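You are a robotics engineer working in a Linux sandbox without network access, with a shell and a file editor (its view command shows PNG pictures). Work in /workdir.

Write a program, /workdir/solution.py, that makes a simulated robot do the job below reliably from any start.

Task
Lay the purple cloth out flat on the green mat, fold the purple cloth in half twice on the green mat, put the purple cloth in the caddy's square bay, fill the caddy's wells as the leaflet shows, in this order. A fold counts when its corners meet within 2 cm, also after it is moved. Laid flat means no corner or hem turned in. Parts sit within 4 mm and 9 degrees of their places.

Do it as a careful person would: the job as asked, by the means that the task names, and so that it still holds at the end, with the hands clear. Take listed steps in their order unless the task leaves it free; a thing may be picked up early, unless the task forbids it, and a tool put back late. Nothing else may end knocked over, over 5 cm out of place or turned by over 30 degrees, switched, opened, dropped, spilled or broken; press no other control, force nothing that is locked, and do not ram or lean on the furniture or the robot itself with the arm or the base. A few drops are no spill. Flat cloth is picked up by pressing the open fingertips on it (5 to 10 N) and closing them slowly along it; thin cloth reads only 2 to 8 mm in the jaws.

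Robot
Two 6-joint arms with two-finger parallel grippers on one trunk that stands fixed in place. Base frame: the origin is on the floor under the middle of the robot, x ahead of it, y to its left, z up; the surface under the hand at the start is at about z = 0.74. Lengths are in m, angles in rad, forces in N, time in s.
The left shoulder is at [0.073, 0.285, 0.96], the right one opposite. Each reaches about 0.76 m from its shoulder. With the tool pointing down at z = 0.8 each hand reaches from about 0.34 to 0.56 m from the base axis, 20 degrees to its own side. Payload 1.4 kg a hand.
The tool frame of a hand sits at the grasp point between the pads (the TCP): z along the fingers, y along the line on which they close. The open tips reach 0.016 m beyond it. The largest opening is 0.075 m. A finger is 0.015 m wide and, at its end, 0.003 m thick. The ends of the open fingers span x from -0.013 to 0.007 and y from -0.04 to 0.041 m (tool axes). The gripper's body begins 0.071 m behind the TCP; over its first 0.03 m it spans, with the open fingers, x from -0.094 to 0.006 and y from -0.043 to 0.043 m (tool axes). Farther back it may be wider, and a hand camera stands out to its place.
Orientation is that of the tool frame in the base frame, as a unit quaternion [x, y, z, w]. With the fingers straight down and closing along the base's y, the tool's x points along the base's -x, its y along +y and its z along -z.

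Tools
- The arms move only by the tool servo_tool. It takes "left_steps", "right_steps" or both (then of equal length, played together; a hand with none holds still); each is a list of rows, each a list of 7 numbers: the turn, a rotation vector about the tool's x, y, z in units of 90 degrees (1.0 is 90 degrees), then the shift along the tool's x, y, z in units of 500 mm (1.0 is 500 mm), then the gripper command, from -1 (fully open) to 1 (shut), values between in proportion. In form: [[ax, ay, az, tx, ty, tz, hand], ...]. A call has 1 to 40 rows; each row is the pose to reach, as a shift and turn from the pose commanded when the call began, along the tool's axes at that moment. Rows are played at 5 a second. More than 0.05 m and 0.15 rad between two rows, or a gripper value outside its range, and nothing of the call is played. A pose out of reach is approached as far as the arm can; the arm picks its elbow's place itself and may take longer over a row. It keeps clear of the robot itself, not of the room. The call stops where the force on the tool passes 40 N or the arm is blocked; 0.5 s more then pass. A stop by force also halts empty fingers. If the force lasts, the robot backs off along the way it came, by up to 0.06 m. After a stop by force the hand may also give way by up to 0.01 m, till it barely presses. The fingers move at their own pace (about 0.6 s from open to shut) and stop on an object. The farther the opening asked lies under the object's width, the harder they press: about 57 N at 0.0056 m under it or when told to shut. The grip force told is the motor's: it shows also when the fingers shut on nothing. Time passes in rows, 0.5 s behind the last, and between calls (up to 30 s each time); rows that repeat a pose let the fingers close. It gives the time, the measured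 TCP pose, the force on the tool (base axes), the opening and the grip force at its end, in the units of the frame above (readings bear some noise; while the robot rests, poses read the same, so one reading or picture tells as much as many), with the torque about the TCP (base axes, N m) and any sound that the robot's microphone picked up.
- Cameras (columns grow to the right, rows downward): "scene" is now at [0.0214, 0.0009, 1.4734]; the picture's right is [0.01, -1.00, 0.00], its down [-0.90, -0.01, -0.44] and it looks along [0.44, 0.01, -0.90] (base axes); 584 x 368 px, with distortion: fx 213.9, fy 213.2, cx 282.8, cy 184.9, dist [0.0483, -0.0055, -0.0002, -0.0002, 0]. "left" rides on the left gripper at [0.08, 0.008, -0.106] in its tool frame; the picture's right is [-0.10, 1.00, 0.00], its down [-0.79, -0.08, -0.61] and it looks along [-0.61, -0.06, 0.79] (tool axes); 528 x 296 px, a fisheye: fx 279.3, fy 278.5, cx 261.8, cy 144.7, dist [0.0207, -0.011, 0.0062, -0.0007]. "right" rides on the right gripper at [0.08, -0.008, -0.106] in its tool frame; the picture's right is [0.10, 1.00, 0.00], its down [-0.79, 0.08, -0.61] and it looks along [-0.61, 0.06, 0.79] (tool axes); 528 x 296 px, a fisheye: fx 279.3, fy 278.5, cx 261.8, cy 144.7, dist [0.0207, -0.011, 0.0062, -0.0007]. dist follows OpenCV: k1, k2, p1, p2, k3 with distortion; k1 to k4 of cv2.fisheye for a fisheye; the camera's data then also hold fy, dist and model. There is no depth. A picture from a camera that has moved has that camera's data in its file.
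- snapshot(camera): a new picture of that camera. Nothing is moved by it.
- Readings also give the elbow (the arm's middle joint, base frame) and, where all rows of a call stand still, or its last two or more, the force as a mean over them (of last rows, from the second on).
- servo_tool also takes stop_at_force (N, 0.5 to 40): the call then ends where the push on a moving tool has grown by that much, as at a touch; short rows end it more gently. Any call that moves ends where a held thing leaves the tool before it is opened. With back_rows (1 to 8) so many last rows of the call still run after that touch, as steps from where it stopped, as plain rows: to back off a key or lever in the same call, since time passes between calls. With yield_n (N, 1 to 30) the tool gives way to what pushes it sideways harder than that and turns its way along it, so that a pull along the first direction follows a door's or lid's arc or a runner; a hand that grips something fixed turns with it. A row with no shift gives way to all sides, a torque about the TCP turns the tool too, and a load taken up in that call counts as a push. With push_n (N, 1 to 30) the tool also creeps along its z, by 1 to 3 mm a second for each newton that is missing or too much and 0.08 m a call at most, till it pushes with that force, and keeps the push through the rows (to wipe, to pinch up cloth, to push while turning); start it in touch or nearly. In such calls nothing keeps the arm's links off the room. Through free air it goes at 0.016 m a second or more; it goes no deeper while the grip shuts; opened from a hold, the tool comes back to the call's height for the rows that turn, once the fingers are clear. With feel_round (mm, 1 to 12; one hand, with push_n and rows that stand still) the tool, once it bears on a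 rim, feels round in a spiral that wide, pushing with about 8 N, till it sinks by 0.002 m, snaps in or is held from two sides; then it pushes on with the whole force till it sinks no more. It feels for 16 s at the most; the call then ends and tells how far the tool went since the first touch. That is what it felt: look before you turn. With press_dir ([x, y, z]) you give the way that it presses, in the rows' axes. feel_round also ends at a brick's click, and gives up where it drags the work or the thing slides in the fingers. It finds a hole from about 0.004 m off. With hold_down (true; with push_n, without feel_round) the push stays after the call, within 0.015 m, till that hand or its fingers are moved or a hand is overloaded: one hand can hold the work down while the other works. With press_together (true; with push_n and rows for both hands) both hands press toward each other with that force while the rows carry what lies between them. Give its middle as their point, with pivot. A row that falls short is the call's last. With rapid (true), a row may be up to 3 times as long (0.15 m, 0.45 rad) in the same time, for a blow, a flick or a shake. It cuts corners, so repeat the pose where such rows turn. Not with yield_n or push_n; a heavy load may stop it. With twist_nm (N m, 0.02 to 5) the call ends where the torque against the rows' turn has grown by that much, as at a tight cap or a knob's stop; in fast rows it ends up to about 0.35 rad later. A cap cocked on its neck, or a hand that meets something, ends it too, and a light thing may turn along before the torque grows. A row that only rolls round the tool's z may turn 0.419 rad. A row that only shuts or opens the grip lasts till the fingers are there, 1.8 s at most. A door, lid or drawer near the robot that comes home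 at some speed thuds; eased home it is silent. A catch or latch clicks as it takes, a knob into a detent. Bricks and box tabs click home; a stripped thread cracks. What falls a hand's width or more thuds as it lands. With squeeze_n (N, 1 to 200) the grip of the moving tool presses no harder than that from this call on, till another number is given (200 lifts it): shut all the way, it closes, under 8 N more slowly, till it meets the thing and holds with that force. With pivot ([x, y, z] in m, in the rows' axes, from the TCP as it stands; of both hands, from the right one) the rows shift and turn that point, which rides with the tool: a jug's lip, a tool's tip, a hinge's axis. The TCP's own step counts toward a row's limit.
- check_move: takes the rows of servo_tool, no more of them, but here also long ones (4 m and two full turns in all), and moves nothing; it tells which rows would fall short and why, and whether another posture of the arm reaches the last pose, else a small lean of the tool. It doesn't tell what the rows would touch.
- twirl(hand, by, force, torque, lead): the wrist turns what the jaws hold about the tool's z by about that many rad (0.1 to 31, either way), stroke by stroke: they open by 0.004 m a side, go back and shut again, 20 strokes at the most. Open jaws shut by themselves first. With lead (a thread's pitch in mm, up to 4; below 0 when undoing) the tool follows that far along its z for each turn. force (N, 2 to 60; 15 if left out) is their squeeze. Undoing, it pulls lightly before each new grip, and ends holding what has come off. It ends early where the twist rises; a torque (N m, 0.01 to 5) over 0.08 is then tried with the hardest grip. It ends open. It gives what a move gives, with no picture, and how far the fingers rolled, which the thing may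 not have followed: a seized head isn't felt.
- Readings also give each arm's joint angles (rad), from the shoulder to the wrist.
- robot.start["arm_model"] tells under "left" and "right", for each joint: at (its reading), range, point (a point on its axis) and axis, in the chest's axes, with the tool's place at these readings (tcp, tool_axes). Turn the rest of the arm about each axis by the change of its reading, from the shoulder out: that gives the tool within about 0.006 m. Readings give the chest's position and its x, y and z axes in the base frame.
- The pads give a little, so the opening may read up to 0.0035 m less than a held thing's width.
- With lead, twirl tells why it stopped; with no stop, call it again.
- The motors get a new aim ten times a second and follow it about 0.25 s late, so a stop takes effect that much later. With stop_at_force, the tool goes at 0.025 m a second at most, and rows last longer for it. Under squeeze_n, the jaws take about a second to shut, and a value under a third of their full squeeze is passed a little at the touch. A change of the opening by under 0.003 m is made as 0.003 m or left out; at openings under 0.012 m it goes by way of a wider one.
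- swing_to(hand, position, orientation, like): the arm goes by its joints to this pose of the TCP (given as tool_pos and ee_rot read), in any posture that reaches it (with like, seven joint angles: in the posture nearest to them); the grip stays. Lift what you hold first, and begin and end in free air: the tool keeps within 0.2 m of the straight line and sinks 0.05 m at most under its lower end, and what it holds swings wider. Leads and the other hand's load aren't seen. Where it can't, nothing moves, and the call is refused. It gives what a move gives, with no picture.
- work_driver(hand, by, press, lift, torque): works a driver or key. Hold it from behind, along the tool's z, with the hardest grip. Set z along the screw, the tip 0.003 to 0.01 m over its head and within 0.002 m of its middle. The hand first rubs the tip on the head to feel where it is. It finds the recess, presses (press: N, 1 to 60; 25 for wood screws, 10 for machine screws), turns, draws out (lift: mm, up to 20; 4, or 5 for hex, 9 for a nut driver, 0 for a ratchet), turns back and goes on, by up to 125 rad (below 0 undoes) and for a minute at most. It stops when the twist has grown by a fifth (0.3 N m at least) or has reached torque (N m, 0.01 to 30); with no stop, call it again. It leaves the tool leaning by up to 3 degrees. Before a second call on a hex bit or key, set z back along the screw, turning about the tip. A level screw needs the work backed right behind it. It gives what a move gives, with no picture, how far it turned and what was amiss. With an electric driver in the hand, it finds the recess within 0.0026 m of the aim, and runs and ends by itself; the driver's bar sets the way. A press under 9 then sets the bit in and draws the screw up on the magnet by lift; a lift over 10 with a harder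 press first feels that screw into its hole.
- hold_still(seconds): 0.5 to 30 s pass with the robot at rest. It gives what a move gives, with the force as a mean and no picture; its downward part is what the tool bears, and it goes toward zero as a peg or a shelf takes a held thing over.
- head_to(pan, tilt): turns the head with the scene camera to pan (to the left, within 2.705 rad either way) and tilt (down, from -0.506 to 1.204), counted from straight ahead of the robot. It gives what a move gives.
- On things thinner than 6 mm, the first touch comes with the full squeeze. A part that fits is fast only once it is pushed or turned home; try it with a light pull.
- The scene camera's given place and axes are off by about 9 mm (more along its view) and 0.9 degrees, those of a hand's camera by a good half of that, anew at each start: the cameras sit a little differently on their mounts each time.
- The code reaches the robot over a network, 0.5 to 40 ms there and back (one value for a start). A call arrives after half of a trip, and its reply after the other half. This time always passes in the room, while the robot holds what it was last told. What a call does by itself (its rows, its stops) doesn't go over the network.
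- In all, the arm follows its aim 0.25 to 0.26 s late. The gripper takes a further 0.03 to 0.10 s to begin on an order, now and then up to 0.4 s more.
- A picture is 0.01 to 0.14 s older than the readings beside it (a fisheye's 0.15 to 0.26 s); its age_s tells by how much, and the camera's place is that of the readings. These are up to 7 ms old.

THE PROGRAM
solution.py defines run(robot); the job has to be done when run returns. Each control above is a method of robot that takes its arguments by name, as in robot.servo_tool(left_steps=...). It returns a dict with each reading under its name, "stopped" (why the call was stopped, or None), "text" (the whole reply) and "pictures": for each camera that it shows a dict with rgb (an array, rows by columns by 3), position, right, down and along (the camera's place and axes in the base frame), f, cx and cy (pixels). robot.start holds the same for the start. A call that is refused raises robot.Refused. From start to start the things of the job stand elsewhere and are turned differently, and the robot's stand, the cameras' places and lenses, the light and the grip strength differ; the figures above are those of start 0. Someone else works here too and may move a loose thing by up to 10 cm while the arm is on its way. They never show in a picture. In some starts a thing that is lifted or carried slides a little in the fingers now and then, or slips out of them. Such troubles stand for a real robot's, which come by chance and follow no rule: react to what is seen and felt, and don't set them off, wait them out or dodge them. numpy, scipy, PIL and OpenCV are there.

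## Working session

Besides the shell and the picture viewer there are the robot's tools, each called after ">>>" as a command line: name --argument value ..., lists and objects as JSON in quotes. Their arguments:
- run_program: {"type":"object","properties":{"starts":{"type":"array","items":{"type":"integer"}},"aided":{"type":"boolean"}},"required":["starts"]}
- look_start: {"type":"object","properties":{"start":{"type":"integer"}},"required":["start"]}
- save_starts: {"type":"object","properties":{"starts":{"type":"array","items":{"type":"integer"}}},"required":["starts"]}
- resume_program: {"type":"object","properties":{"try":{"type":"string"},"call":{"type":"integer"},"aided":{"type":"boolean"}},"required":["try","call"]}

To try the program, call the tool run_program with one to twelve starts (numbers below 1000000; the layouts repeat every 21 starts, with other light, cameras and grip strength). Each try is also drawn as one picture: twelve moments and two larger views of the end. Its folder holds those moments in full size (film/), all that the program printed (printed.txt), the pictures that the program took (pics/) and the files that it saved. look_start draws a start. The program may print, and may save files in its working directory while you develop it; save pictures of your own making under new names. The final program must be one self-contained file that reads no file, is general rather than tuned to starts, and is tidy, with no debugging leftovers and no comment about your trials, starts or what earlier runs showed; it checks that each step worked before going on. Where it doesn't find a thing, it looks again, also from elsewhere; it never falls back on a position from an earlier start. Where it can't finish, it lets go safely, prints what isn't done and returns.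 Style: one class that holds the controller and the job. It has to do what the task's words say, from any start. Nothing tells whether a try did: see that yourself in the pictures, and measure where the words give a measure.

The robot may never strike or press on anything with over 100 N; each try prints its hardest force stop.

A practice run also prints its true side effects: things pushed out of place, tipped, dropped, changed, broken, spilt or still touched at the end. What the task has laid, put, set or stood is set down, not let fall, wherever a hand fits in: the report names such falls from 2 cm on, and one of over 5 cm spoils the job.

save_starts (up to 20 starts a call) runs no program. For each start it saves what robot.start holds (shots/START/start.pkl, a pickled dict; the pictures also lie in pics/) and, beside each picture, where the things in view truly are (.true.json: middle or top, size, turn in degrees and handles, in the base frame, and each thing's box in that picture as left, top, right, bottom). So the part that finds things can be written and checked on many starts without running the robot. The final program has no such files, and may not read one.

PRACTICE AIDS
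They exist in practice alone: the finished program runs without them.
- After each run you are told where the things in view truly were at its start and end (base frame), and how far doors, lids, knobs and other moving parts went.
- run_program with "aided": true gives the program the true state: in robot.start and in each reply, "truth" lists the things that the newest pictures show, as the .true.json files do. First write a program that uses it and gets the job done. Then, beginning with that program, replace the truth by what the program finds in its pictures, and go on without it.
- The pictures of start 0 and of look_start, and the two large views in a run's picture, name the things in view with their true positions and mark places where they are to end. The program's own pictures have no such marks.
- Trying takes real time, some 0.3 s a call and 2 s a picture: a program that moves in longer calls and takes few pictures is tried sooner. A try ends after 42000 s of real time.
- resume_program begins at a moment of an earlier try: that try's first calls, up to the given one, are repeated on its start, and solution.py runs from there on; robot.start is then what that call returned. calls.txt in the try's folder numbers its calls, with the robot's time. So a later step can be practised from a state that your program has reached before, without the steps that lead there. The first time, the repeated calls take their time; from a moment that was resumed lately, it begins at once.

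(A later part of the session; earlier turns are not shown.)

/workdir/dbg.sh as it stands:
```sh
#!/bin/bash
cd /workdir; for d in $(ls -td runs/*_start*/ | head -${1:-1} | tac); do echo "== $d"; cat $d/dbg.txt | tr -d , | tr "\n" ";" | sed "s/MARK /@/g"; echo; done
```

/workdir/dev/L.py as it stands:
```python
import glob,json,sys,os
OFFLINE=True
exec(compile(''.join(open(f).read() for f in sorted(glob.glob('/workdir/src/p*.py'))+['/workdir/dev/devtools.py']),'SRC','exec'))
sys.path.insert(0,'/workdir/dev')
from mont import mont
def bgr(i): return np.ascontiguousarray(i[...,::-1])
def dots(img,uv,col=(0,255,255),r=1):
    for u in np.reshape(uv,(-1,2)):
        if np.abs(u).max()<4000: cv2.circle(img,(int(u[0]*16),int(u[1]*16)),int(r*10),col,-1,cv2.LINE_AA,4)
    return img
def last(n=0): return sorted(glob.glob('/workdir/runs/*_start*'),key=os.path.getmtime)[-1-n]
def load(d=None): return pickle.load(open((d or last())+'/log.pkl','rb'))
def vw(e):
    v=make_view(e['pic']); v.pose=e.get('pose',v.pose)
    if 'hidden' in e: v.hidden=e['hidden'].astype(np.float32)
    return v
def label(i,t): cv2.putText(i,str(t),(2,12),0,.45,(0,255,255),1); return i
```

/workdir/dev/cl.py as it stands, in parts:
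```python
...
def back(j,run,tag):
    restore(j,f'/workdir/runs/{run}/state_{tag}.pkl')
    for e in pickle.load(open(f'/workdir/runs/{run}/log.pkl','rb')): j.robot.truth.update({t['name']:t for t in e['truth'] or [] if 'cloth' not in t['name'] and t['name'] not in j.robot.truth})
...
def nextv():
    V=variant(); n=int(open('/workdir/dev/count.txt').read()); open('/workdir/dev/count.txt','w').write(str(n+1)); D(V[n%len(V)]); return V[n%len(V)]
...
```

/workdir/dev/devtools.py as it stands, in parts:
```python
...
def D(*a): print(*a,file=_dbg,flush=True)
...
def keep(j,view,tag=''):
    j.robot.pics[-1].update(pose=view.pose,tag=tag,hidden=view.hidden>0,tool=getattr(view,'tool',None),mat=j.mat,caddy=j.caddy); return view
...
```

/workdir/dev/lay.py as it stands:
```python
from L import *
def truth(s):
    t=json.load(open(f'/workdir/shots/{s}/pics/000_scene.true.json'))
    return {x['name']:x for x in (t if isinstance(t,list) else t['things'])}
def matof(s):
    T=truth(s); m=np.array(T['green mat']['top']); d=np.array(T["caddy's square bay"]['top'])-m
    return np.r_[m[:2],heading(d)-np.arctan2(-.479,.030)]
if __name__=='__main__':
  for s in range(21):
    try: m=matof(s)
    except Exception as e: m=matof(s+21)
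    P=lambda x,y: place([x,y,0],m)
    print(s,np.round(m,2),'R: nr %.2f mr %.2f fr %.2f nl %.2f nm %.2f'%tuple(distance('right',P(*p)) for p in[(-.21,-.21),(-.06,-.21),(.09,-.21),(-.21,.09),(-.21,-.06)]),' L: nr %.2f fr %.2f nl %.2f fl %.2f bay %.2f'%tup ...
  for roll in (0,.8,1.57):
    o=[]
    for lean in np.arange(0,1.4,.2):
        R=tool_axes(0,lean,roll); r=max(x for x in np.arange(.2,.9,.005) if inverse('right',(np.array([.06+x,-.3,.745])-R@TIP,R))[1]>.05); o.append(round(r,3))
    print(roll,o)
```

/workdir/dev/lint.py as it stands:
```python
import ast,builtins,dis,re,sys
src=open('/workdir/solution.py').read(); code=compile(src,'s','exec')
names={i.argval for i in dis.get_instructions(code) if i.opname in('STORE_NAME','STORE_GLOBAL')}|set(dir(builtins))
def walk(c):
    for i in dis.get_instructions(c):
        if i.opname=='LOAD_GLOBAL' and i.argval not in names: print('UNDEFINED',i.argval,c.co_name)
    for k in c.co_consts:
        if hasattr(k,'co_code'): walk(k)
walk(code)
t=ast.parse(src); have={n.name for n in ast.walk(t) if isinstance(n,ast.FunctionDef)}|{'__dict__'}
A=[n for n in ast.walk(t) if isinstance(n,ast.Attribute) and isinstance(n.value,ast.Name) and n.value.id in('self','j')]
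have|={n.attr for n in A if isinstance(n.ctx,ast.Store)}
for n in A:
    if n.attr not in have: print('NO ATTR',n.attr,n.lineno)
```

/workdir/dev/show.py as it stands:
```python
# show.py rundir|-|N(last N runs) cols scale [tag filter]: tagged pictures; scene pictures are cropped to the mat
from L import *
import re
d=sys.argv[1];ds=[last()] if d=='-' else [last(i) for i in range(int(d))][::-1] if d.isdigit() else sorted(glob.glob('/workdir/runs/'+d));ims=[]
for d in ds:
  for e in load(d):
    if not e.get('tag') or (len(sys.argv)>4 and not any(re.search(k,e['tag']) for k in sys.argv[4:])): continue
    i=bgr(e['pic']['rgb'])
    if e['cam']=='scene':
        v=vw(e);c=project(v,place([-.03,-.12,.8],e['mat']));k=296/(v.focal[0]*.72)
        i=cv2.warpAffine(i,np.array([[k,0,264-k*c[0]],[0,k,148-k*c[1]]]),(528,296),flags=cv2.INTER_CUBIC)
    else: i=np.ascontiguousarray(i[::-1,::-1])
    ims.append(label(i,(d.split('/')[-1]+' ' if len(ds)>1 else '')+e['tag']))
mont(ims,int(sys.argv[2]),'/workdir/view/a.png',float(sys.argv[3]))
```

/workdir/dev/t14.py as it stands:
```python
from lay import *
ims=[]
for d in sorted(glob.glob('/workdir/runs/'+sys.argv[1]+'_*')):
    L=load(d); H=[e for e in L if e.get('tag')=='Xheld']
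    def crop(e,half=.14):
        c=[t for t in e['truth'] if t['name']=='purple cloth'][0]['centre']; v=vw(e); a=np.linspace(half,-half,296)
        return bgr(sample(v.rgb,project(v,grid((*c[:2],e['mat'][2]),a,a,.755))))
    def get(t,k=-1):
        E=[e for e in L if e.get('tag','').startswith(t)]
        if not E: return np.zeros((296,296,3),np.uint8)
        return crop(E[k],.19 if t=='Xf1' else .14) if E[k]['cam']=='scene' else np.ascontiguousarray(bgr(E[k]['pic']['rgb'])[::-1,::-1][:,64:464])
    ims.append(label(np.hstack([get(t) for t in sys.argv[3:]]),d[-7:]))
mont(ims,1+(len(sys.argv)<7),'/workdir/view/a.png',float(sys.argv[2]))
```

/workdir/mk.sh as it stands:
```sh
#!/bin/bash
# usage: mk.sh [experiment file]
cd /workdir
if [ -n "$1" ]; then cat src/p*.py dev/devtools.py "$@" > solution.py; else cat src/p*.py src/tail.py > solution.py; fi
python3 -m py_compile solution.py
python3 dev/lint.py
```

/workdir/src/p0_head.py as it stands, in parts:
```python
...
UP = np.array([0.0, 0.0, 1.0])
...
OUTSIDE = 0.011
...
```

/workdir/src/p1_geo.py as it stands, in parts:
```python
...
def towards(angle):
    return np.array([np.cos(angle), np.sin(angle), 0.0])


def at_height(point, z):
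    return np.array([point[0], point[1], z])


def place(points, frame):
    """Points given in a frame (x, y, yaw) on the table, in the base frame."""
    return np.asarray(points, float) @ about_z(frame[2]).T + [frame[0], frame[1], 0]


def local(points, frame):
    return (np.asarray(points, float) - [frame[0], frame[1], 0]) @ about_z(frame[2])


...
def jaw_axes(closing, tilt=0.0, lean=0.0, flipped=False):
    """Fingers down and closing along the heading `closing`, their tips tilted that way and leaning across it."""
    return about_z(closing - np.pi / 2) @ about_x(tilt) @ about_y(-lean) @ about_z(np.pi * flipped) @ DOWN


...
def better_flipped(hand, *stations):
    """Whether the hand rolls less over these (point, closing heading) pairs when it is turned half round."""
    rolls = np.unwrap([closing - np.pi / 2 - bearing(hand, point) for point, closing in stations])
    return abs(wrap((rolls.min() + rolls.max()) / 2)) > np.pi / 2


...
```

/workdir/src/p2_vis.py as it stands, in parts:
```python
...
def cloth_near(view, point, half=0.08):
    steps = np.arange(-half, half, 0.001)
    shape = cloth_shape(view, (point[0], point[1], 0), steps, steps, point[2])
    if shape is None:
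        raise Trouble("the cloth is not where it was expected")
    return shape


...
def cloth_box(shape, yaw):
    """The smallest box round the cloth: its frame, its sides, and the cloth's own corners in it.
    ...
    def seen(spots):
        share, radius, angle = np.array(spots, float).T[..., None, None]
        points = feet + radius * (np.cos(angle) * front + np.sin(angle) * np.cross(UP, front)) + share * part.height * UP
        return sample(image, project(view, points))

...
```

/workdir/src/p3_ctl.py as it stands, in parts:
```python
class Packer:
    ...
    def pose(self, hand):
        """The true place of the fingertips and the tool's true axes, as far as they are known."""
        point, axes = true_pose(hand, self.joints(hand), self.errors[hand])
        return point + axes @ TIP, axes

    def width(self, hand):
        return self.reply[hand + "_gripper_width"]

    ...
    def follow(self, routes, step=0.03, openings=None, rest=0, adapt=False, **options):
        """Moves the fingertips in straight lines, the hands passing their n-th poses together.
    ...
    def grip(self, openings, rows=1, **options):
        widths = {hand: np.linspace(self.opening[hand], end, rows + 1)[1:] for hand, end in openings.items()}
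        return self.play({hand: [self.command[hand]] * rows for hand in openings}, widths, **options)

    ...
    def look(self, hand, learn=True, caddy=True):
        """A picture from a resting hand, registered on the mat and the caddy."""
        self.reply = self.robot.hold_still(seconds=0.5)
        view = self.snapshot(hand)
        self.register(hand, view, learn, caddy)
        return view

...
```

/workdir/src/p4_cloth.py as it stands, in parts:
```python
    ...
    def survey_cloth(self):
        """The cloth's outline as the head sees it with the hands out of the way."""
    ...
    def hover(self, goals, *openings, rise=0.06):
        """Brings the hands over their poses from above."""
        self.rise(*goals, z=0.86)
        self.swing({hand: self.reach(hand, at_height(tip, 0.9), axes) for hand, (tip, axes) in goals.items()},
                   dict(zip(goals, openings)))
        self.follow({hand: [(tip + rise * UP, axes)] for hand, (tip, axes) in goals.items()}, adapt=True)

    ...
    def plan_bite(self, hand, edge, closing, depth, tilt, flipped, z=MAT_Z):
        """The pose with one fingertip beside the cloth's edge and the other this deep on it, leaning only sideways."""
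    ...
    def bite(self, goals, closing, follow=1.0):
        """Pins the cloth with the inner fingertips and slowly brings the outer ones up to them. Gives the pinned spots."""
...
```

>>> run_program --starts '[22,25,27,29,32,37]' --aided true

```text
start 22: the program ran to its end; ended at 165 s after 99 calls; force stops 0; side effects: pk cloth is still touched; picture: runs/061_start22/film.png
truly, at the start (base frame, m): purple cloth middle [0.424, -0.207, 0.749], its own corners [[0.522, -0.254, 0.762], [0.242, -0.185, 0.766], [0.299, -0.187, 0.748], [0.587, -0.154, 0.743]], 43% lying open; green mat top [0.443, 0.087, 0.741], turned -84.0 degrees; caddy's square bay top [0.526, -0.386, 0.745], turned -84.0 degrees; wax tin middle [0.265, -0.42, 0.76], turned 27.0 degrees; chrome paste tin middle [0.364, -0.424, 0.76], turned 151.0 degrees; alloy polish bottle middle [0.278, -0.541, 0.782], turned 158.0 degrees; touch-up paint bottle middle [0.348, -0.5, 0.77], turned -160.0 degrees; visor spray bottle middle [0.312, -0.651, 0.785], turned 33.0 degrees; saddle soap bottle middle [0.374, -0.335, 0.78], turned 28.0 degrees; spoke brush middle [0.405, -0.608, 0.777], turned 71.0 degrees; caddy middle [0.532, -0.446, 0.755], turned -84.0 degrees
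truly, at the end (base frame, m): purple cloth middle [0.462, 0.123, 0.767], its own corners [[0.318, -0.023, 0.744], [0.322, 0.239, 0.879], [0.571, 0.285, 0.744], [0.621, -0.011, 0.744]], 91% lying open; green mat top [0.443, 0.087, 0.741], turned -84.0 degrees; orange t-shirt middle [0.257, 0.456, 0.778], its own corners (two of the hem, then the upper outer ends) [[0.184, 0.448, 0.741], [0.253, 0.469, 0.741], [0.321, 0.368, 0.741], [0.198, 0.534, 0.741]], the middle of its top edge [0.336, 0.455, 0.747], 19% lying open; folded yellow t-shirt middle [0.486, 0.492, 0.771], turned -82.0 degrees; folded blue t-shirt middle [0.498, 0.486, 0.75], turned -85.0 degrees

start 25: the program ran to its end; ended at 452 s after 274 calls; force stops 0; side effects: none; picture: runs/061_start25/film.png
truly, at the start (base frame, m): purple cloth middle [0.485, 0.067, 0.749], its own corners [[0.561, -0.01, 0.762], [0.322, 0.151, 0.766], [0.375, 0.129, 0.748], [0.656, 0.061, 0.743]], 43% lying open; green mat top [0.604, 0.336, 0.741], turned -104.0 degrees; caddy's square bay top [0.519, -0.136, 0.745], turned -104.0 degrees; wax tin middle [0.35, -0.135, 0.76], turned 37.0 degrees; chrome paste tin middle [0.296, -0.302, 0.76], turned -45.0 degrees; alloy polish bottle middle [0.336, -0.237, 0.782], turned -118.0 degrees; touch-up paint bottle middle [0.283, -0.121, 0.77], turned 80.0 degrees; visor spray bottle middle [0.225, -0.309, 0.785], turned 80.0 degrees; saddle soap bottle middle [0.289, -0.025, 0.78], turned -131.0 degrees; spoke brush middle [0.202, -0.25, 0.777], turned 137.0 degrees; caddy middle [0.504, -0.195, 0.755], turned -104.0 degrees
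truly, at the end (base frame, m): chrome paste tin middle [0.296, -0.302, 0.76], turned -45.0 degrees; visor spray bottle middle [0.225, -0.309, 0.785], turned 80.0 degrees

start 27: the program ran to its end; ended at 373 s after 235 calls; force stops 0; side effects: none; picture: runs/061_start27/film.png
truly, at the start (base frame, m): purple cloth middle [0.402, -0.211, 0.749], its own corners [[0.491, -0.272, 0.762], [0.225, -0.161, 0.766], [0.281, -0.172, 0.748], [0.571, -0.183, 0.743]], 43% lying open; green mat top [0.465, 0.076, 0.741], turned -92.0 degrees; caddy's square bay top [0.475, -0.403, 0.745], turned -92.0 degrees; wax tin middle [0.285, -0.437, 0.76], turned 117.0 degrees; chrome paste tin middle [0.298, -0.593, 0.76], turned 167.0 degrees; alloy polish bottle middle [0.216, -0.639, 0.782], turned -40.0 degrees; touch-up paint bottle middle [0.237, -0.309, 0.77], turned 69.0 degrees; visor spray bottle middle [0.25, -0.529, 0.785], turned 114.0 degrees; saddle soap bottle middle [0.312, -0.524, 0.78], turned -96.0 degrees; spoke brush middle [0.217, -0.38, 0.777], turned -76.0 degrees; caddy middle [0.473, -0.464, 0.755], turned -92.0 degrees
truly, at the end (base frame, m): purple cloth middle [0.47, -0.424, 0.758], its own corners [[0.388, -0.353, 0.757], [0.41, -0.35, 0.756], [0.402, -0.346, 0.748], [0.408, -0.353, 0.765]], 27% lying open; caddy's square bay top [0.475, -0.403, 0.745], turned -92.0 degrees; wax tin middle [0.285, -0.437, 0.76], turned 117.0 degrees; chrome paste tin middle [0.298, -0.593, 0.76], turned 167.0 degrees; alloy polish bottle middle [0.216, -0.639, 0.782], turned -40.0 degrees; touch-up paint bottle middle [0.237, -0.309, 0.77], turned 69.0 degrees; visor spray bottle middle [0.25, -0.529, 0.785], turned 114.0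 degrees; saddle soap bottle middle [0.312, -0.524, 0.78], turned -96.0 degrees; spoke brush middle [0.217, -0.38, 0.777], turned -76.0 degrees; orange t-shirt middle [0.337, 0.47, 0.778], its own corners (two of the hem, then the upper outer ends) [[0.264, 0.473, 0.741], [0.335, 0.484, 0.741], [0.387, 0.373, 0.741], [0.29, 0.556, 0.741]], the middle of its top edge [0.415, 0.457, 0.747], 19% lying open

start 29: the program ran to its end; ended at 268 s after 154 calls; force stops 0; side effects: pk cloth is still touched; picture: runs/061_start29/film.png
truly, at the start (base frame, m): purple cloth middle [0.429, 0.107, 0.749], its own corners [[0.517, 0.046, 0.762], [0.253, 0.159, 0.766], [0.308, 0.148, 0.748], [0.598, 0.133, 0.743]], 43% lying open; green mat top [0.495, 0.394, 0.741], turned -93.0 degrees; caddy's square bay top [0.5, -0.085, 0.745], turned -93.0 degrees; wax tin middle [0.306, -0.125, 0.76], turned 164.0 degrees; chrome paste tin middle [0.352, -0.001, 0.76], turned 111.0 degrees; alloy polish bottle middle [0.244, -0.031, 0.782], turned 36.0 degrees; touch-up paint bottle middle [0.243, -0.194, 0.77], turned -21.0 degrees; visor spray bottle middle [0.348, -0.193, 0.785], turned 21.0 degrees; saddle soap bottle middle [0.261, -0.256, 0.78], turned -136.0 degrees; spoke brush middle [0.338, -0.313, 0.777], turned -81.0 degrees; caddy middle [0.496, -0.146, 0.755], turned -93.0 degrees
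truly, at the end (base frame, m): purple cloth middle [0.408, 0.34, 0.749], its own corners [[0.369, 0.203, 0.774], [0.328, 0.48, 0.752], [0.325, 0.479, 0.745], [0.356, 0.182, 0.751]], 51% lying open; green mat top [0.495, 0.394, 0.741], turned -93.0 degrees; caddy's square bay top [0.5, -0.085, 0.745], turned -93.0 degrees; chrome paste tin middle [0.352, -0.001, 0.76], turned 111.0 degrees; saddle soap bottle middle [0.261, -0.256, 0.78], turned -136.0 degrees; spoke brush middle [0.338, -0.313, 0.777], turned -81.0 degrees; caddy middle [0.496, -0.146, 0.755], turned -93.0 degrees

start 32: the program ran to its end; ended at 262 s after 152 calls; force stops 0; side effects: pk cloth is still touched; picture: runs/061_start32/film.png
truly, at the start (base frame, m): purple cloth middle [0.531, -0.209, 0.749], its own corners [[0.628, -0.255, 0.762], [0.349, -0.187, 0.766], [0.405, -0.189, 0.748], [0.693, -0.155, 0.743]], 43% lying open; green mat top [0.549, 0.085, 0.741], turned -83.0 degrees; caddy's square bay top [0.633, -0.387, 0.745], turned -83.0 degrees; wax tin middle [0.412, -0.489, 0.76], turned 68.0 degrees; chrome paste tin middle [0.462, -0.358, 0.76], turned -9.0 degrees; alloy polish bottle middle [0.499, -0.573, 0.782], turned 27.0 degrees; touch-up paint bottle middle [0.444, -0.639, 0.77], turned 32.0 degrees; visor spray bottle middle [0.435, -0.583, 0.785], turned -165.0 degrees; saddle soap bottle middle [0.396, -0.343, 0.78], turned -105.0 degrees; spoke brush middle [0.495, -0.501, 0.777], turned 171.0 degrees; caddy middle [0.64, -0.448, 0.755], turned -83.0 degrees
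truly, at the end (base frame, m): purple cloth middle [0.478, 0.068, 0.749], its own corners [[0.441, -0.095, 0.765], [0.392, 0.199, 0.754], [0.387, 0.207, 0.745], [0.443, -0.086, 0.754]], 50% lying open; green mat top [0.549, 0.085, 0.741], turned -83.0 degrees; caddy's square bay top [0.633, -0.387, 0.745], turned -83.0 degrees; wax tin middle [0.412, -0.489, 0.76], turned 68.0 degrees; chrome paste tin middle [0.462, -0.358, 0.76], turned -9.0 degrees; alloy polish bottle middle [0.499, -0.573, 0.782], turned 27.0 degrees; touch-up paint bottle middle [0.444, -0.639, 0.77], turned 32.0 degrees; visor spray bottle middle [0.435, -0.583, 0.785], turned -165.0 degrees; saddle soap bottle middle [0.396, -0.343, 0.78], turned -105.0 degrees; spoke brush middle [0.495, -0.501, 0.777], turned 171.0 degrees

start 37: the program ran to its end; ended at 333 s after 206 calls; force stops 1, the hardest at 40 N; side effects: none; picture: runs/061_start37/film.png
truly, at the start (base frame, m): purple cloth middle [0.491, -0.181, 0.749], its own corners [[0.589, -0.226, 0.762], [0.309, -0.16, 0.766], [0.366, -0.162, 0.748], [0.654, -0.126, 0.743]], 43% lying open; green mat top [0.507, 0.113, 0.741], turned -83.0 degrees; caddy's square bay top [0.595, -0.358, 0.745], turned -83.0 degrees; wax tin middle [0.443, -0.524, 0.76], turned 32.0 degrees; chrome paste tin middle [0.367, -0.46, 0.76], turned -83.0 degrees; alloy polish bottle middle [0.317, -0.226, 0.782], turned -176.0 degrees; touch-up paint bottle middle [0.448, -0.423, 0.77], turned -144.0 degrees; visor spray bottle middle [0.449, -0.604, 0.785], turned -143.0 degrees; saddle soap bottle middle [0.365, -0.396, 0.78], turned 143.0 degrees; spoke brush middle [0.441, -0.335, 0.777], turned 30.0 degrees
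truly, at the end (base frame, m): purple cloth middle [0.588, -0.387, 0.76], its own corners [[0.506, -0.332, 0.76], [0.51, -0.335, 0.754], [0.505, -0.323, 0.748], [0.509, -0.328, 0.766]], 26% lying open; wax tin middle [0.443, -0.524, 0.76], turned 32.0 degrees; chrome paste tin middle [0.367, -0.46, 0.76], turned -83.0 degrees; touch-up paint bottle middle [0.448, -0.423, 0.77], turned -144.0 degrees; visor spray bottle middle [0.449, -0.604, 0.785], turned -143.0 degrees; saddle soap bottle middle [0.365, -0.396, 0.78], turned 143.0 degrees; spoke brush middle [0.441, -0.335, 0.777], turned 30.0 degrees; orange t-shirt middle [0.317, 0.481, 0.778], its own corners (two of the hem, then the upper outer ends) [[0.245, 0.472, 0.741], [0.314, 0.494, 0.741], [0.382, 0.393, 0.741], [0.258, 0.558, 0.741]], the middle of its top edge [0.397, 0.48, 0.747], 19% lying open
```

```bash
cd /workdir; ./dbg.sh 6; cd dev; python3 t14.py 061 0.9 Xf1 Xf2 Xt2 Xst Xend
```

```text
== runs/061_start22/
!53 3 (left hand): the held thing left the tool;flat 1 0.99;@laid 79 t 137;!95 5 (right hand): the held thing left the tool;EXC Trouble('the cloth slipped out of the fingers') ['experiment:1494' 'fold_first:1334' 'carry_hem:1270' 'carry:1128'];@end 95 t 163;
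== runs/061_start29/
flat 1 0.98;@laid 73 t 142;w2.1;w3.0;f1 A-D 8 7 B-C 11 5 top 0.761;@fold1 105 t 199;w6.2;f1 A-D 3 8 B-C 4 4 top 0.764;@tidy1 130 t 242;w5.5;EXC Trouble('the fingers missed a layer of the cloth') ['experiment:1502' 'fold_second:1360' 'lift_layers:1390'];@end 150 t 266;
== runs/061_start32/
flat 1 0.98;@laid 73 t 129;w2.4;w3.1;f1 A-D -9 2 B-C 5 -1 top 0.759;@fold1 101 t 183;w3.6;f1 A-D -6 -1 B-C 3 -6 top 0.763;@tidy1 126 t 222;w5.4;EXC Trouble('the fingers missed a layer of the cloth') ['experiment:1502' 'fold_second:1360' 'lift_layers:1390'];@end 148 t 260;
== runs/061_start37/
!52 3 (left hand): the force on the tool passed its limit at 40 N (the readings are from after the stop);flat 1 0.97;@laid 79 t 138;w2.4;w2.4;f1 A-D 0 8 B-C 4 4 top 0.761;@fold1 109 t 190;@tidy1 118 t 205;w4.8;f2 C -125 157 A -1 -7 B 5 -8 D -7 -36 MAX 37 top 0.797;@fold2 148 t 241;w3.1;D C -125 157 A -1 -4 B 4 -9 D 2 5 MAX 14 top 0.78;@tidy2 173 t 278;w10.5;stow C -55 -433 A 0 -9 B 3 -12 D 3 -5 MAX 12 top 0.787;@stow 196 t 322;@end 202 t 330;
== runs/061_start27/
flat 1 0.97;@laid 74 t 130;!88 4 (right hand): the held thing left the tool;w2.2;w2.6;f1 A-D -2 4 B-C 6 0 top 0.764;@fold1 106 t 184;@tidy1 115 t 200;w6.4;f2 C -125 127 A -10 -13 B 7 -3 D -3 -32 MAX 32 top 0.784;@fold2 143 t 235;w2.2;A C -125 127 A -13 -14 B 6 -6 D 2 -18 MAX 21 top 0.778;w4.4;D C -125 127 A -16 -17 B 6 -6 D -1 1 MAX 25 top 0.779;@tidy2 183 t 300;w9.2;stow C -45 -424 A -13 -11 B 8 -3 D 2 -12 MAX 22 top 0.783;@stow 206 t 337;!219 4 (right hand): the held thing left the tool;w4.2;A C -45 -424 A -14 -8 B 8 -4 D 6 -7 MAX 22 top 0.782;@end 231 t 370;
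== runs/061_start25/
flat 1 1.0;@laid 75 t 146;!93 5 (left hand): the held thing left the tool;w2.2;w2.6;f1 A-D 12 13 B-C 14 9 top 0.768;@fold1 111 t 205;!123 6 (left hand): the held thing left the tool;w0.0;f1 A-D 12 13 B-C 14 9 top 0.768;w3.6;f1 A-D 1 9 B-C 15 8 top 0.761;@tidy1 155 t 276;w5.3;f2 C -186 94 A -1 -8 B 20 5 D 2 -21 MAX 32 top 0.792;@fold2 180 t 309;w2.5;A C -186 94 A -3 -12 B 19 4 D 10 -5 MAX 27 top 0.783;w4.2;D C -186 94 A -6 -13 B 19 3 D 9 6 MAX 30 top 0.777;@tidy2 223 t 369;w9.8;stow C -110 -133 A -8 -9 B 18 -2 D 7 -6 MAX 27 top 0.782;w9.0;stow C -61 -440 A 6 -4 B 20 6 D 15 -4 MAX 21 top 0.79;@stow 264 t 439;@end 270 t 450;
```

View /workdir/view/a.png

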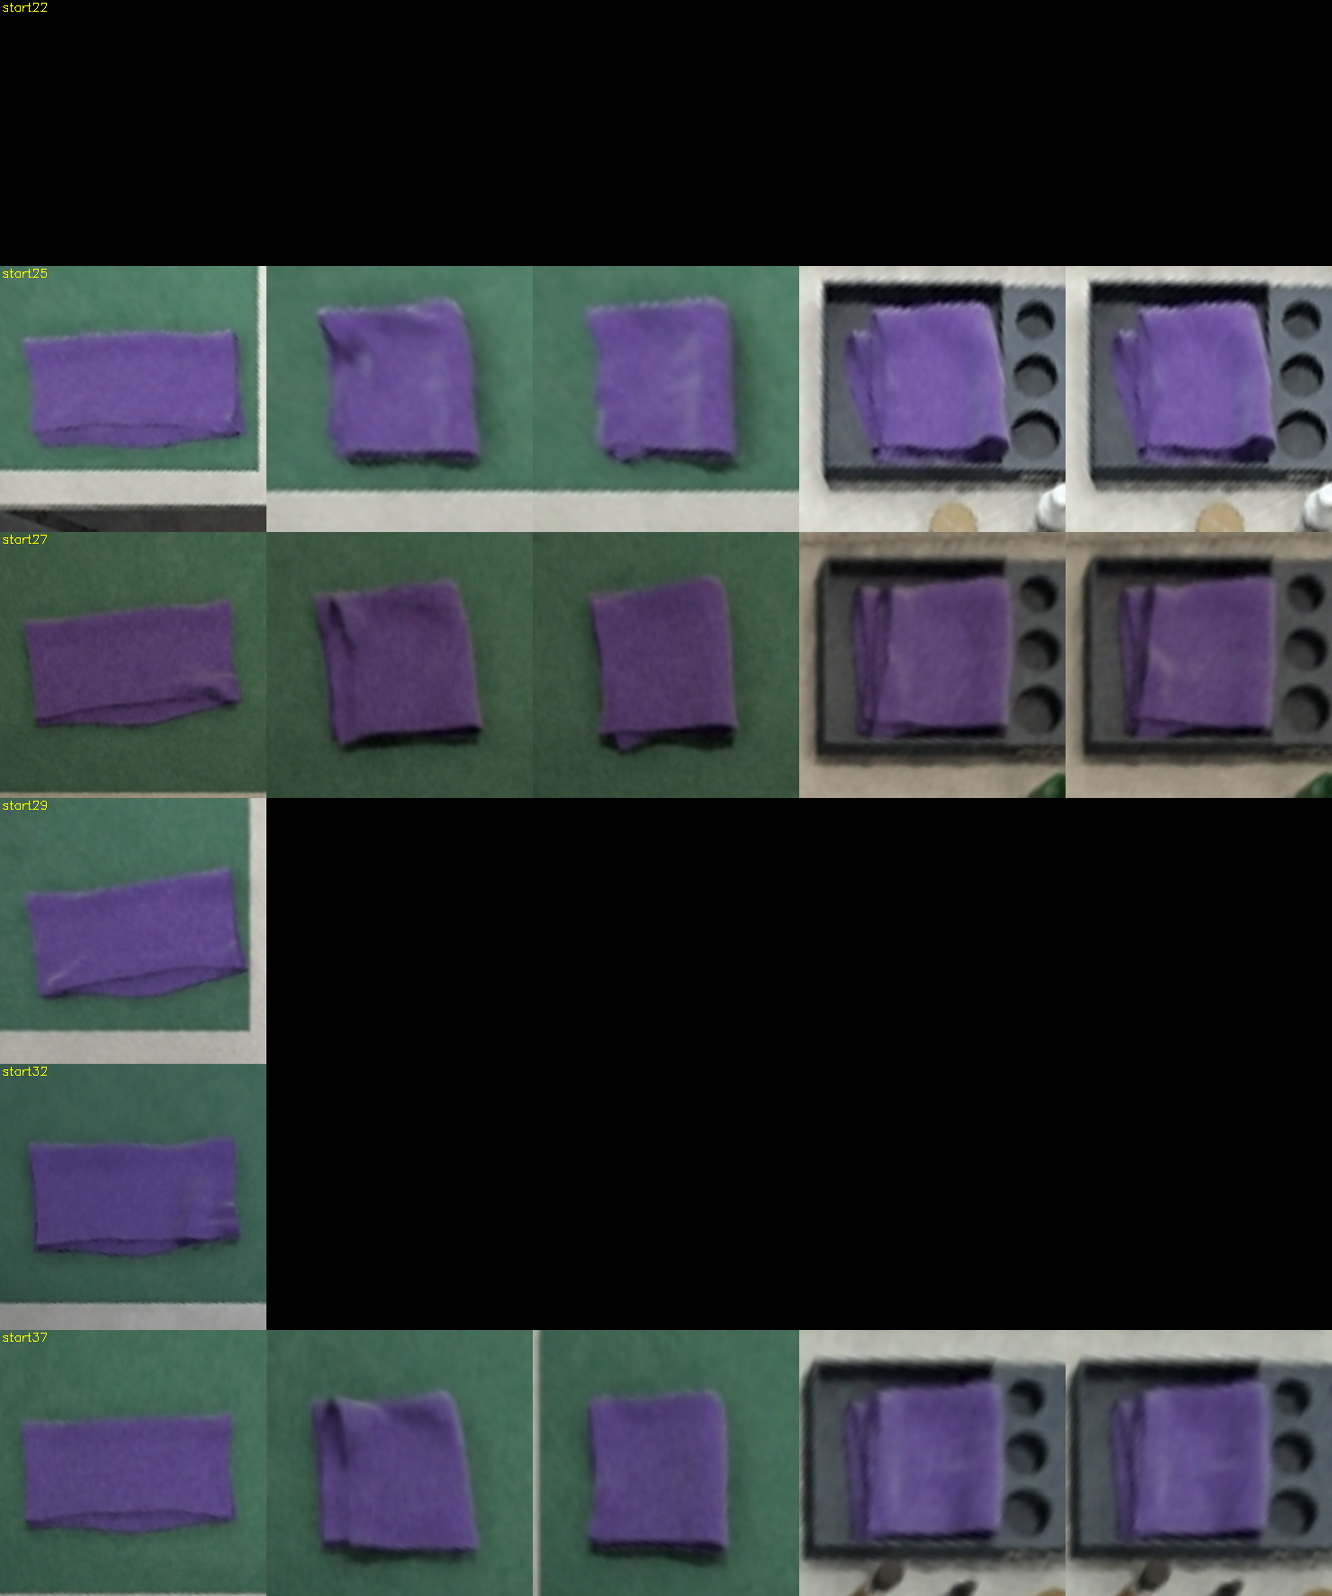

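```bash
cd /workdir; sed -n 44,58p runs/061_start37/calls.txt | cut -c1-160 | tr '\n' '|'; echo; sed -n 80,96p runs/061_start22/calls.txt | cut -c1-160| tr '\n' '|'; cd dev; cat t12.py; python3 t12.py 049 | cut -c1-260; python3 show.py '061_start[23][279]' 5 0.7 'nip_corner' 'lift_layers' 'fold_first r8' 'fold_first r7'
```

```text
44 71.6 s servo_tool|45 73.0 s servo_tool|46 74.0 s hold_still|47 74.0 s snapshot|48 75.4 s servo_tool|49 76.1 s servo_tool|50 76.8 s servo_tool|51 77.6 s servo_tool|52 78.9 s servo_tool|53 90.2 s servo_tool|54 92.0 s servo_tool|55 96.1 s servo_tool|56 97.1 s hold_still|57 97.1 s snapshot|58 99.4 s servo_tool|
80 142.5 s servo_tool|81 143.9 s servo_tool|82 144.9 s hold_still|83 144.9 s snapshot|84 146.0 s hold_still|85 146.0 s snapshot|86 147.4 s servo_tool|87 148.1 s servo_tool|88 148.8 s servo_tool|89 149.7 s servo_tool|90 150.4 s servo_tool|91 151.1 s servo_tool|92 151.8 s servo_tool|93 159.2 s servo_tool|94 161.1 s servo_tool|95 162.6 s servo_tool|96 165.4 s head_to|from L import *
R=[(d[-2:],r) for d in sorted(glob.glob('/workdir/runs/'+sys.argv[1]+'*')) if os.path.exists(d+'/bites.pkl') for r in pickle.load(open(d+'/bites.pkl','rb'))]
for k in sorted({r[0] for _,r in R}):
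  for h in SIDE: print(k,h[0],' '.join('%.1f:%d'%(r[5]*1e3,round((r[6][0]-r[2][0])*1e3)) if r[5]>.0007 else 'x' for d,r in R if r[0]==k and r[1]==h))
0 l 2.2:-7 x 2.5:-5 2.5:-3 2.7:-8 2.4:-5 2.3:-10 3.0:-1 2.4:-3 3.2:15
0 r x 2.5:-4 3.1:-9 2.5:1 1.7:-8 2.4:-5 x 0.8:5 2.8:-1 2.6:-1
1 l 2.5:-2 2.2:-2 2.2:-6 2.2:-5 3.2:-7 2.4:-4 2.3:-10 2.7:1 2.4:-10 2.0:1
1 r 2.5:-7 2.5:3 2.2:-2 2.5:4 2.6:-8 2.2:3 2.3:-7 3.0:-2 4.4:-11 2.8:-2
2 l x 2.2:-2 2.2:-5 2.5:-1 2.4:-6 2.4:-8 2.3:-11 2.3:-7 2.2:-3 x
2 r x 2.2:-3 2.2:1 3.4:-16 x x x x 2.4:-4 2.6:0
3 l x 2.2:-4 2.2:-9 2.2:0 2.6:-6 2.7:-7 3.0:-3 2.7:0 2.4:1 2.4:12
3 r x 3.4:0 2.2:-11 3.4:2 2.6:-8 1.4:-8 3.0:-2 x 4.0:0 3.2:3
4 l x x 2.8:-8 2.8:-3 1.4:-10 1.9:-10 2.7:-9 2.7:0 2.4:-4 2.2:5
4 r x 2.0:-4 2.2:-4 2.5:8 x x x x 2.8:-5 2.4:-2
5 l 2.2:-8 2.5:1 2.8:-5 2.5:-4 1.9:-15 2.4:-7 2.7:-14 2.7:-2 2.6:-5 2.2:2
5 r x 2.5:6 3.1:4 2.5:-1 x x x x 2.6:-3 2.8:-1
6 l 2.2:-2 2.2:-2 2.8:-8 2.8:0 2.4:-9 2.4:-6 2.7:-6 2.3:-2 2.2:-12 2.8:8
6 r 2.5:-5 2.5:1 3.1:-6 2.0:-23 x x 2.3:-9 2.3:-1 2.4:-12 3.2:-2
```

View /workdir/view/a.png

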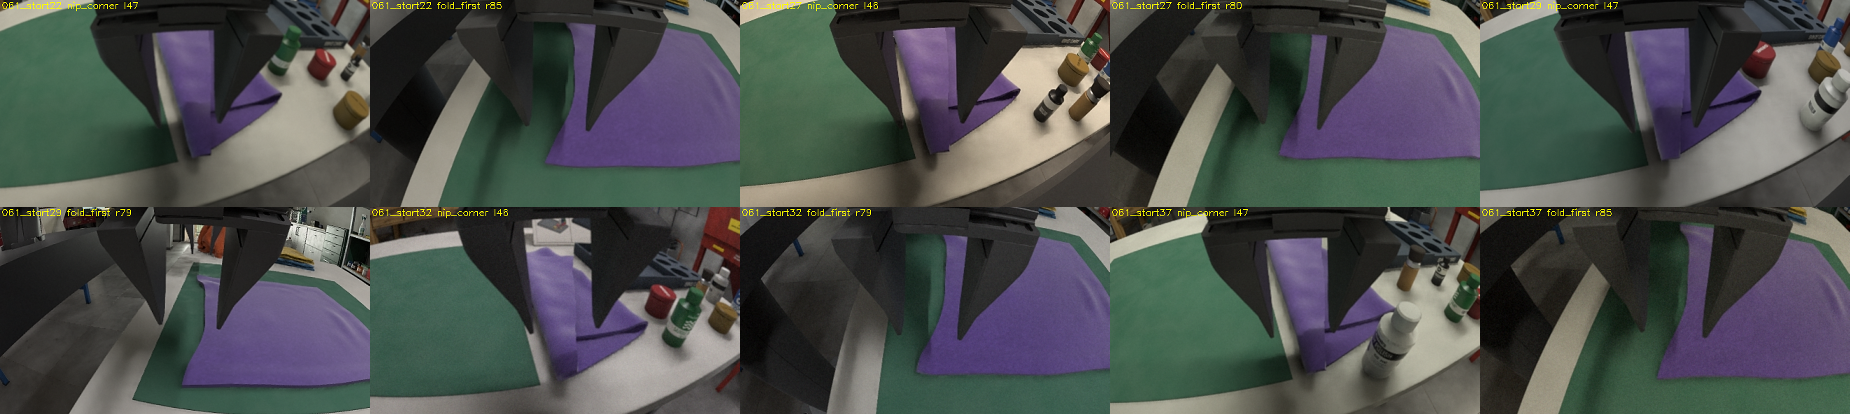

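```bash
cd /workdir; cat > dev/e36.py <<'E'
def experiment(j):
    V=nextv(); back(j,V['run'],'tidy1'); h='left'; s=j.survey_cloth(); strip,_,seen=cloth_box(s,j.mat[2]); c=strip[2]+np.pi/2; X=towards(strip[2]); fl=better_flipped(h,(seen[0],c),(seen[1],c))
    j.hover({h:(seen[0]+.04*X,jaw_axes(c,0,0,fl))},.045,rise=.08); v=j.look(h)
    for depth,tilt,fo in V['ops']:
        sh=cloth_near(v,at_height(seen[0]+.05*X,.747)); E=local(sh.edge,(*seen[0][:2],strip[2])); E=E[abs(E[:,0]-.05)<.004]; edge=place([.07,E[:,1].min(),0],(*seen[0][:2],strip[2]))
        G=j.plan_bite(h,edge,c,depth,tilt,fl); j.follow({h:[(G[0]+.05*UP,G[1])]},openings={h:depth+OUTSIDE})
        pin=j.bite({h:G},c,fo)[h]; w0=j.width(h); p,R=j.pose(h)
        j.follow({h:[(p+.08*UP+.02*towards(c),R)]},.02,adapt=True); keep(j,j.look(h,False),'XW'); Z=[round(1e3*(x[2]-.744)) for x in j.robot.truth['purple cloth']['own_corners']]
        D(depth,tilt,fo,'pin z',round(pin[2]*1e3),'d',round((pin-edge)@towards(c)*1e3),'end',round((p-edge)@towards(c)*1e3),round(p[2]*1e3),'w %.1f %.1f'%(w0*1e3,j.width(h)*1e3),'A',Z[0],'D',Z[3],'\n')
        j.follow({h:[(at_height(pin-.012*towards(c),.76),R)]},.02,adapt=True); j.grip({h:.04},3)
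        j.follow({h:[(at_height(pin,.81),R),(at_height(seen[0]+.04*X,.825),R)]},adapt=True); v=j.look(h)
E
cat > dev/variant.txt <<'E'
[dict(run='061_start29',ops=[(.034,.25,1),(.034,.25,0),(.028,.25,1),(.034,.1,1),(.034,.4,1),(.042,.25,1)]),
dict(run='061_start32',ops=[(.034,.25,0),(.034,.25,1),(.034,.4,1),(.034,.1,1),(.028,.25,1),(.042,.25,1)])]
E
echo 0 > dev/count.txt; ./mk.sh dev/cl.py dev/e36.py
```

```text
(no output)
```

>>> resume_program --try "061_start29" --call 130 --aided true

```text
start 29: the program ran to its end; ended at 356 s after 113 calls; force stops 0; side effects: none; picture: runs/062_start29/film.png
truly, at the start (base frame, m): purple cloth middle [0.429, 0.107, 0.749], its own corners [[0.517, 0.046, 0.762], [0.253, 0.159, 0.766], [0.308, 0.148, 0.748], [0.598, 0.133, 0.743]], 43% lying open; green mat top [0.495, 0.394, 0.741], turned -93.0 degrees; caddy's square bay top [0.5, -0.085, 0.745], turned -93.0 degrees; wax tin middle [0.306, -0.125, 0.76], turned 164.0 degrees; chrome paste tin middle [0.352, -0.001, 0.76], turned 111.0 degrees; alloy polish bottle middle [0.244, -0.031, 0.782], turned 36.0 degrees; touch-up paint bottle middle [0.243, -0.194, 0.77], turned -21.0 degrees; visor spray bottle middle [0.348, -0.193, 0.785], turned 21.0 degrees; saddle soap bottle middle [0.261, -0.256, 0.78], turned -136.0 degrees; spoke brush middle [0.338, -0.313, 0.777], turned -81.0 degrees; caddy middle [0.496, -0.146, 0.755], turned -93.0 degrees
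truly, at the end (base frame, m): purple cloth middle [0.416, 0.319, 0.747], its own corners [[0.387, 0.142, 0.743], [0.329, 0.436, 0.753], [0.327, 0.475, 0.745], [0.349, 0.177, 0.748]], 57% lying open; green mat top [0.495, 0.394, 0.741], turned -93.0 degrees; caddy's square bay top [0.5, -0.085, 0.745], turned -93.0 degrees; chrome paste tin middle [0.352, -0.001, 0.76], turned 111.0 degrees; saddle soap bottle middle [0.261, -0.256, 0.78], turned -136.0 degrees; spoke brush middle [0.338, -0.313, 0.777], turned -81.0 degrees; caddy middle [0.496, -0.146, 0.755], turned -93.0 degrees
```

>>> resume_program --try "061_start32" --call 126 --aided true

```text
start 32: the program ran to its end; ended at 348 s after 121 calls; force stops 0; side effects: none; picture: runs/063_start32/film.png
truly, at the start (base frame, m): purple cloth middle [0.531, -0.209, 0.749], its own corners [[0.628, -0.255, 0.762], [0.349, -0.187, 0.766], [0.405, -0.189, 0.748], [0.693, -0.155, 0.743]], 43% lying open; green mat top [0.549, 0.085, 0.741], turned -83.0 degrees; caddy's square bay top [0.633, -0.387, 0.745], turned -83.0 degrees; wax tin middle [0.412, -0.489, 0.76], turned 68.0 degrees; chrome paste tin middle [0.462, -0.358, 0.76], turned -9.0 degrees; alloy polish bottle middle [0.499, -0.573, 0.782], turned 27.0 degrees; touch-up paint bottle middle [0.444, -0.639, 0.77], turned 32.0 degrees; visor spray bottle middle [0.435, -0.583, 0.785], turned -165.0 degrees; saddle soap bottle middle [0.396, -0.343, 0.78], turned -105.0 degrees; spoke brush middle [0.495, -0.501, 0.777], turned 171.0 degrees; caddy middle [0.64, -0.448, 0.755], turned -83.0 degrees
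truly, at the end (base frame, m): purple cloth middle [0.488, 0.06, 0.747], its own corners [[0.477, -0.115, 0.744], [0.39, 0.173, 0.755], [0.388, 0.207, 0.745], [0.44, -0.088, 0.746]], 57% lying open; green mat top [0.549, 0.085, 0.741], turned -83.0 degrees; caddy's square bay top [0.633, -0.387, 0.745], turned -83.0 degrees; wax tin middle [0.412, -0.489, 0.76], turned 68.0 degrees; chrome paste tin middle [0.462, -0.358, 0.76], turned -9.0 degrees; alloy polish bottle middle [0.499, -0.573, 0.782], turned 27.0 degrees; touch-up paint bottle middle [0.444, -0.639, 0.77], turned 32.0 degrees; visor spray bottle middle [0.435, -0.583, 0.785], turned -165.0 degrees; saddle soap bottle middle [0.396, -0.343, 0.78], turned -105.0 degrees; spoke brush middle [0.495, -0.501, 0.777], turned 171.0 degrees; caddy middle [0.64, -0.448, 0.755], turned -83.0 degrees
```

```bash
cd /workdir; ./dbg.sh 2; cd dev; python3 show.py '06[123]_start[23][92]' 5 0.7 'XW' 'left_behind'
```

```text
== runs/062_start29/
{'run': '061_start29' 'ops': [(0.034 0.25 1) (0.034 0.25 0) (0.028 0.25 1) (0.034 0.1 1) (0.034 0.4 1) (0.042 0.25 1)]};0.034 0.25 1 pin z 751 d 33 end 18 745 w 7.4 6.9 A 92 D 56 ;;0.034 0.25 0 pin z 751 d 34 end 13 746 w 6.9 6.0 A 83 D 68 ;;0.028 0.25 1 pin z 749 d 29 end 17 745 w 3.0 3.0 A 96 D 4 ;;0.034 0.1 1 pin z 745 d 34 end 33 745 w 2.5 2.5 A 105 D 4 ;;0.034 0.4 1 pin z 756 d 32 end 15 742 w 6.9 2.3 A 75 D 4 ;;0.042 0.25 1 pin z 752 d 42 end 20 741 w 7.8 2.3 A 82 D 4 ;;@end 109 t 354;
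== runs/063_start32/
{'run': '061_start32' 'ops': [(0.034 0.25 0) (0.034 0.25 1) (0.034 0.4 1) (0.034 0.1 1) (0.028 0.25 1) (0.042 0.25 1)]};0.034 0.25 0 pin z 758 d 33 end 9 750 w 8.2 7.1 A 98 D 65 ;;0.034 0.25 1 pin z 757 d 35 end 11 749 w 5.8 2.6 A 99 D 2 ;;0.034 0.4 1 pin z 764 d 33 end 12 749 w 1.0 1.0 A 67 D 2 ;;0.034 0.1 1 pin z 750 d 32 end 22 749 w 6.1 2.9 A 69 D 2 ;;0.028 0.25 1 pin z 755 d 28 end 5 747 w 0.0 0.0 A 0 D 1 ;;0.042 0.25 1 pin z 759 d 42 end 17 749 w 3.2 3.1 A 82 D 2 ;;@end 117 t 345;
```

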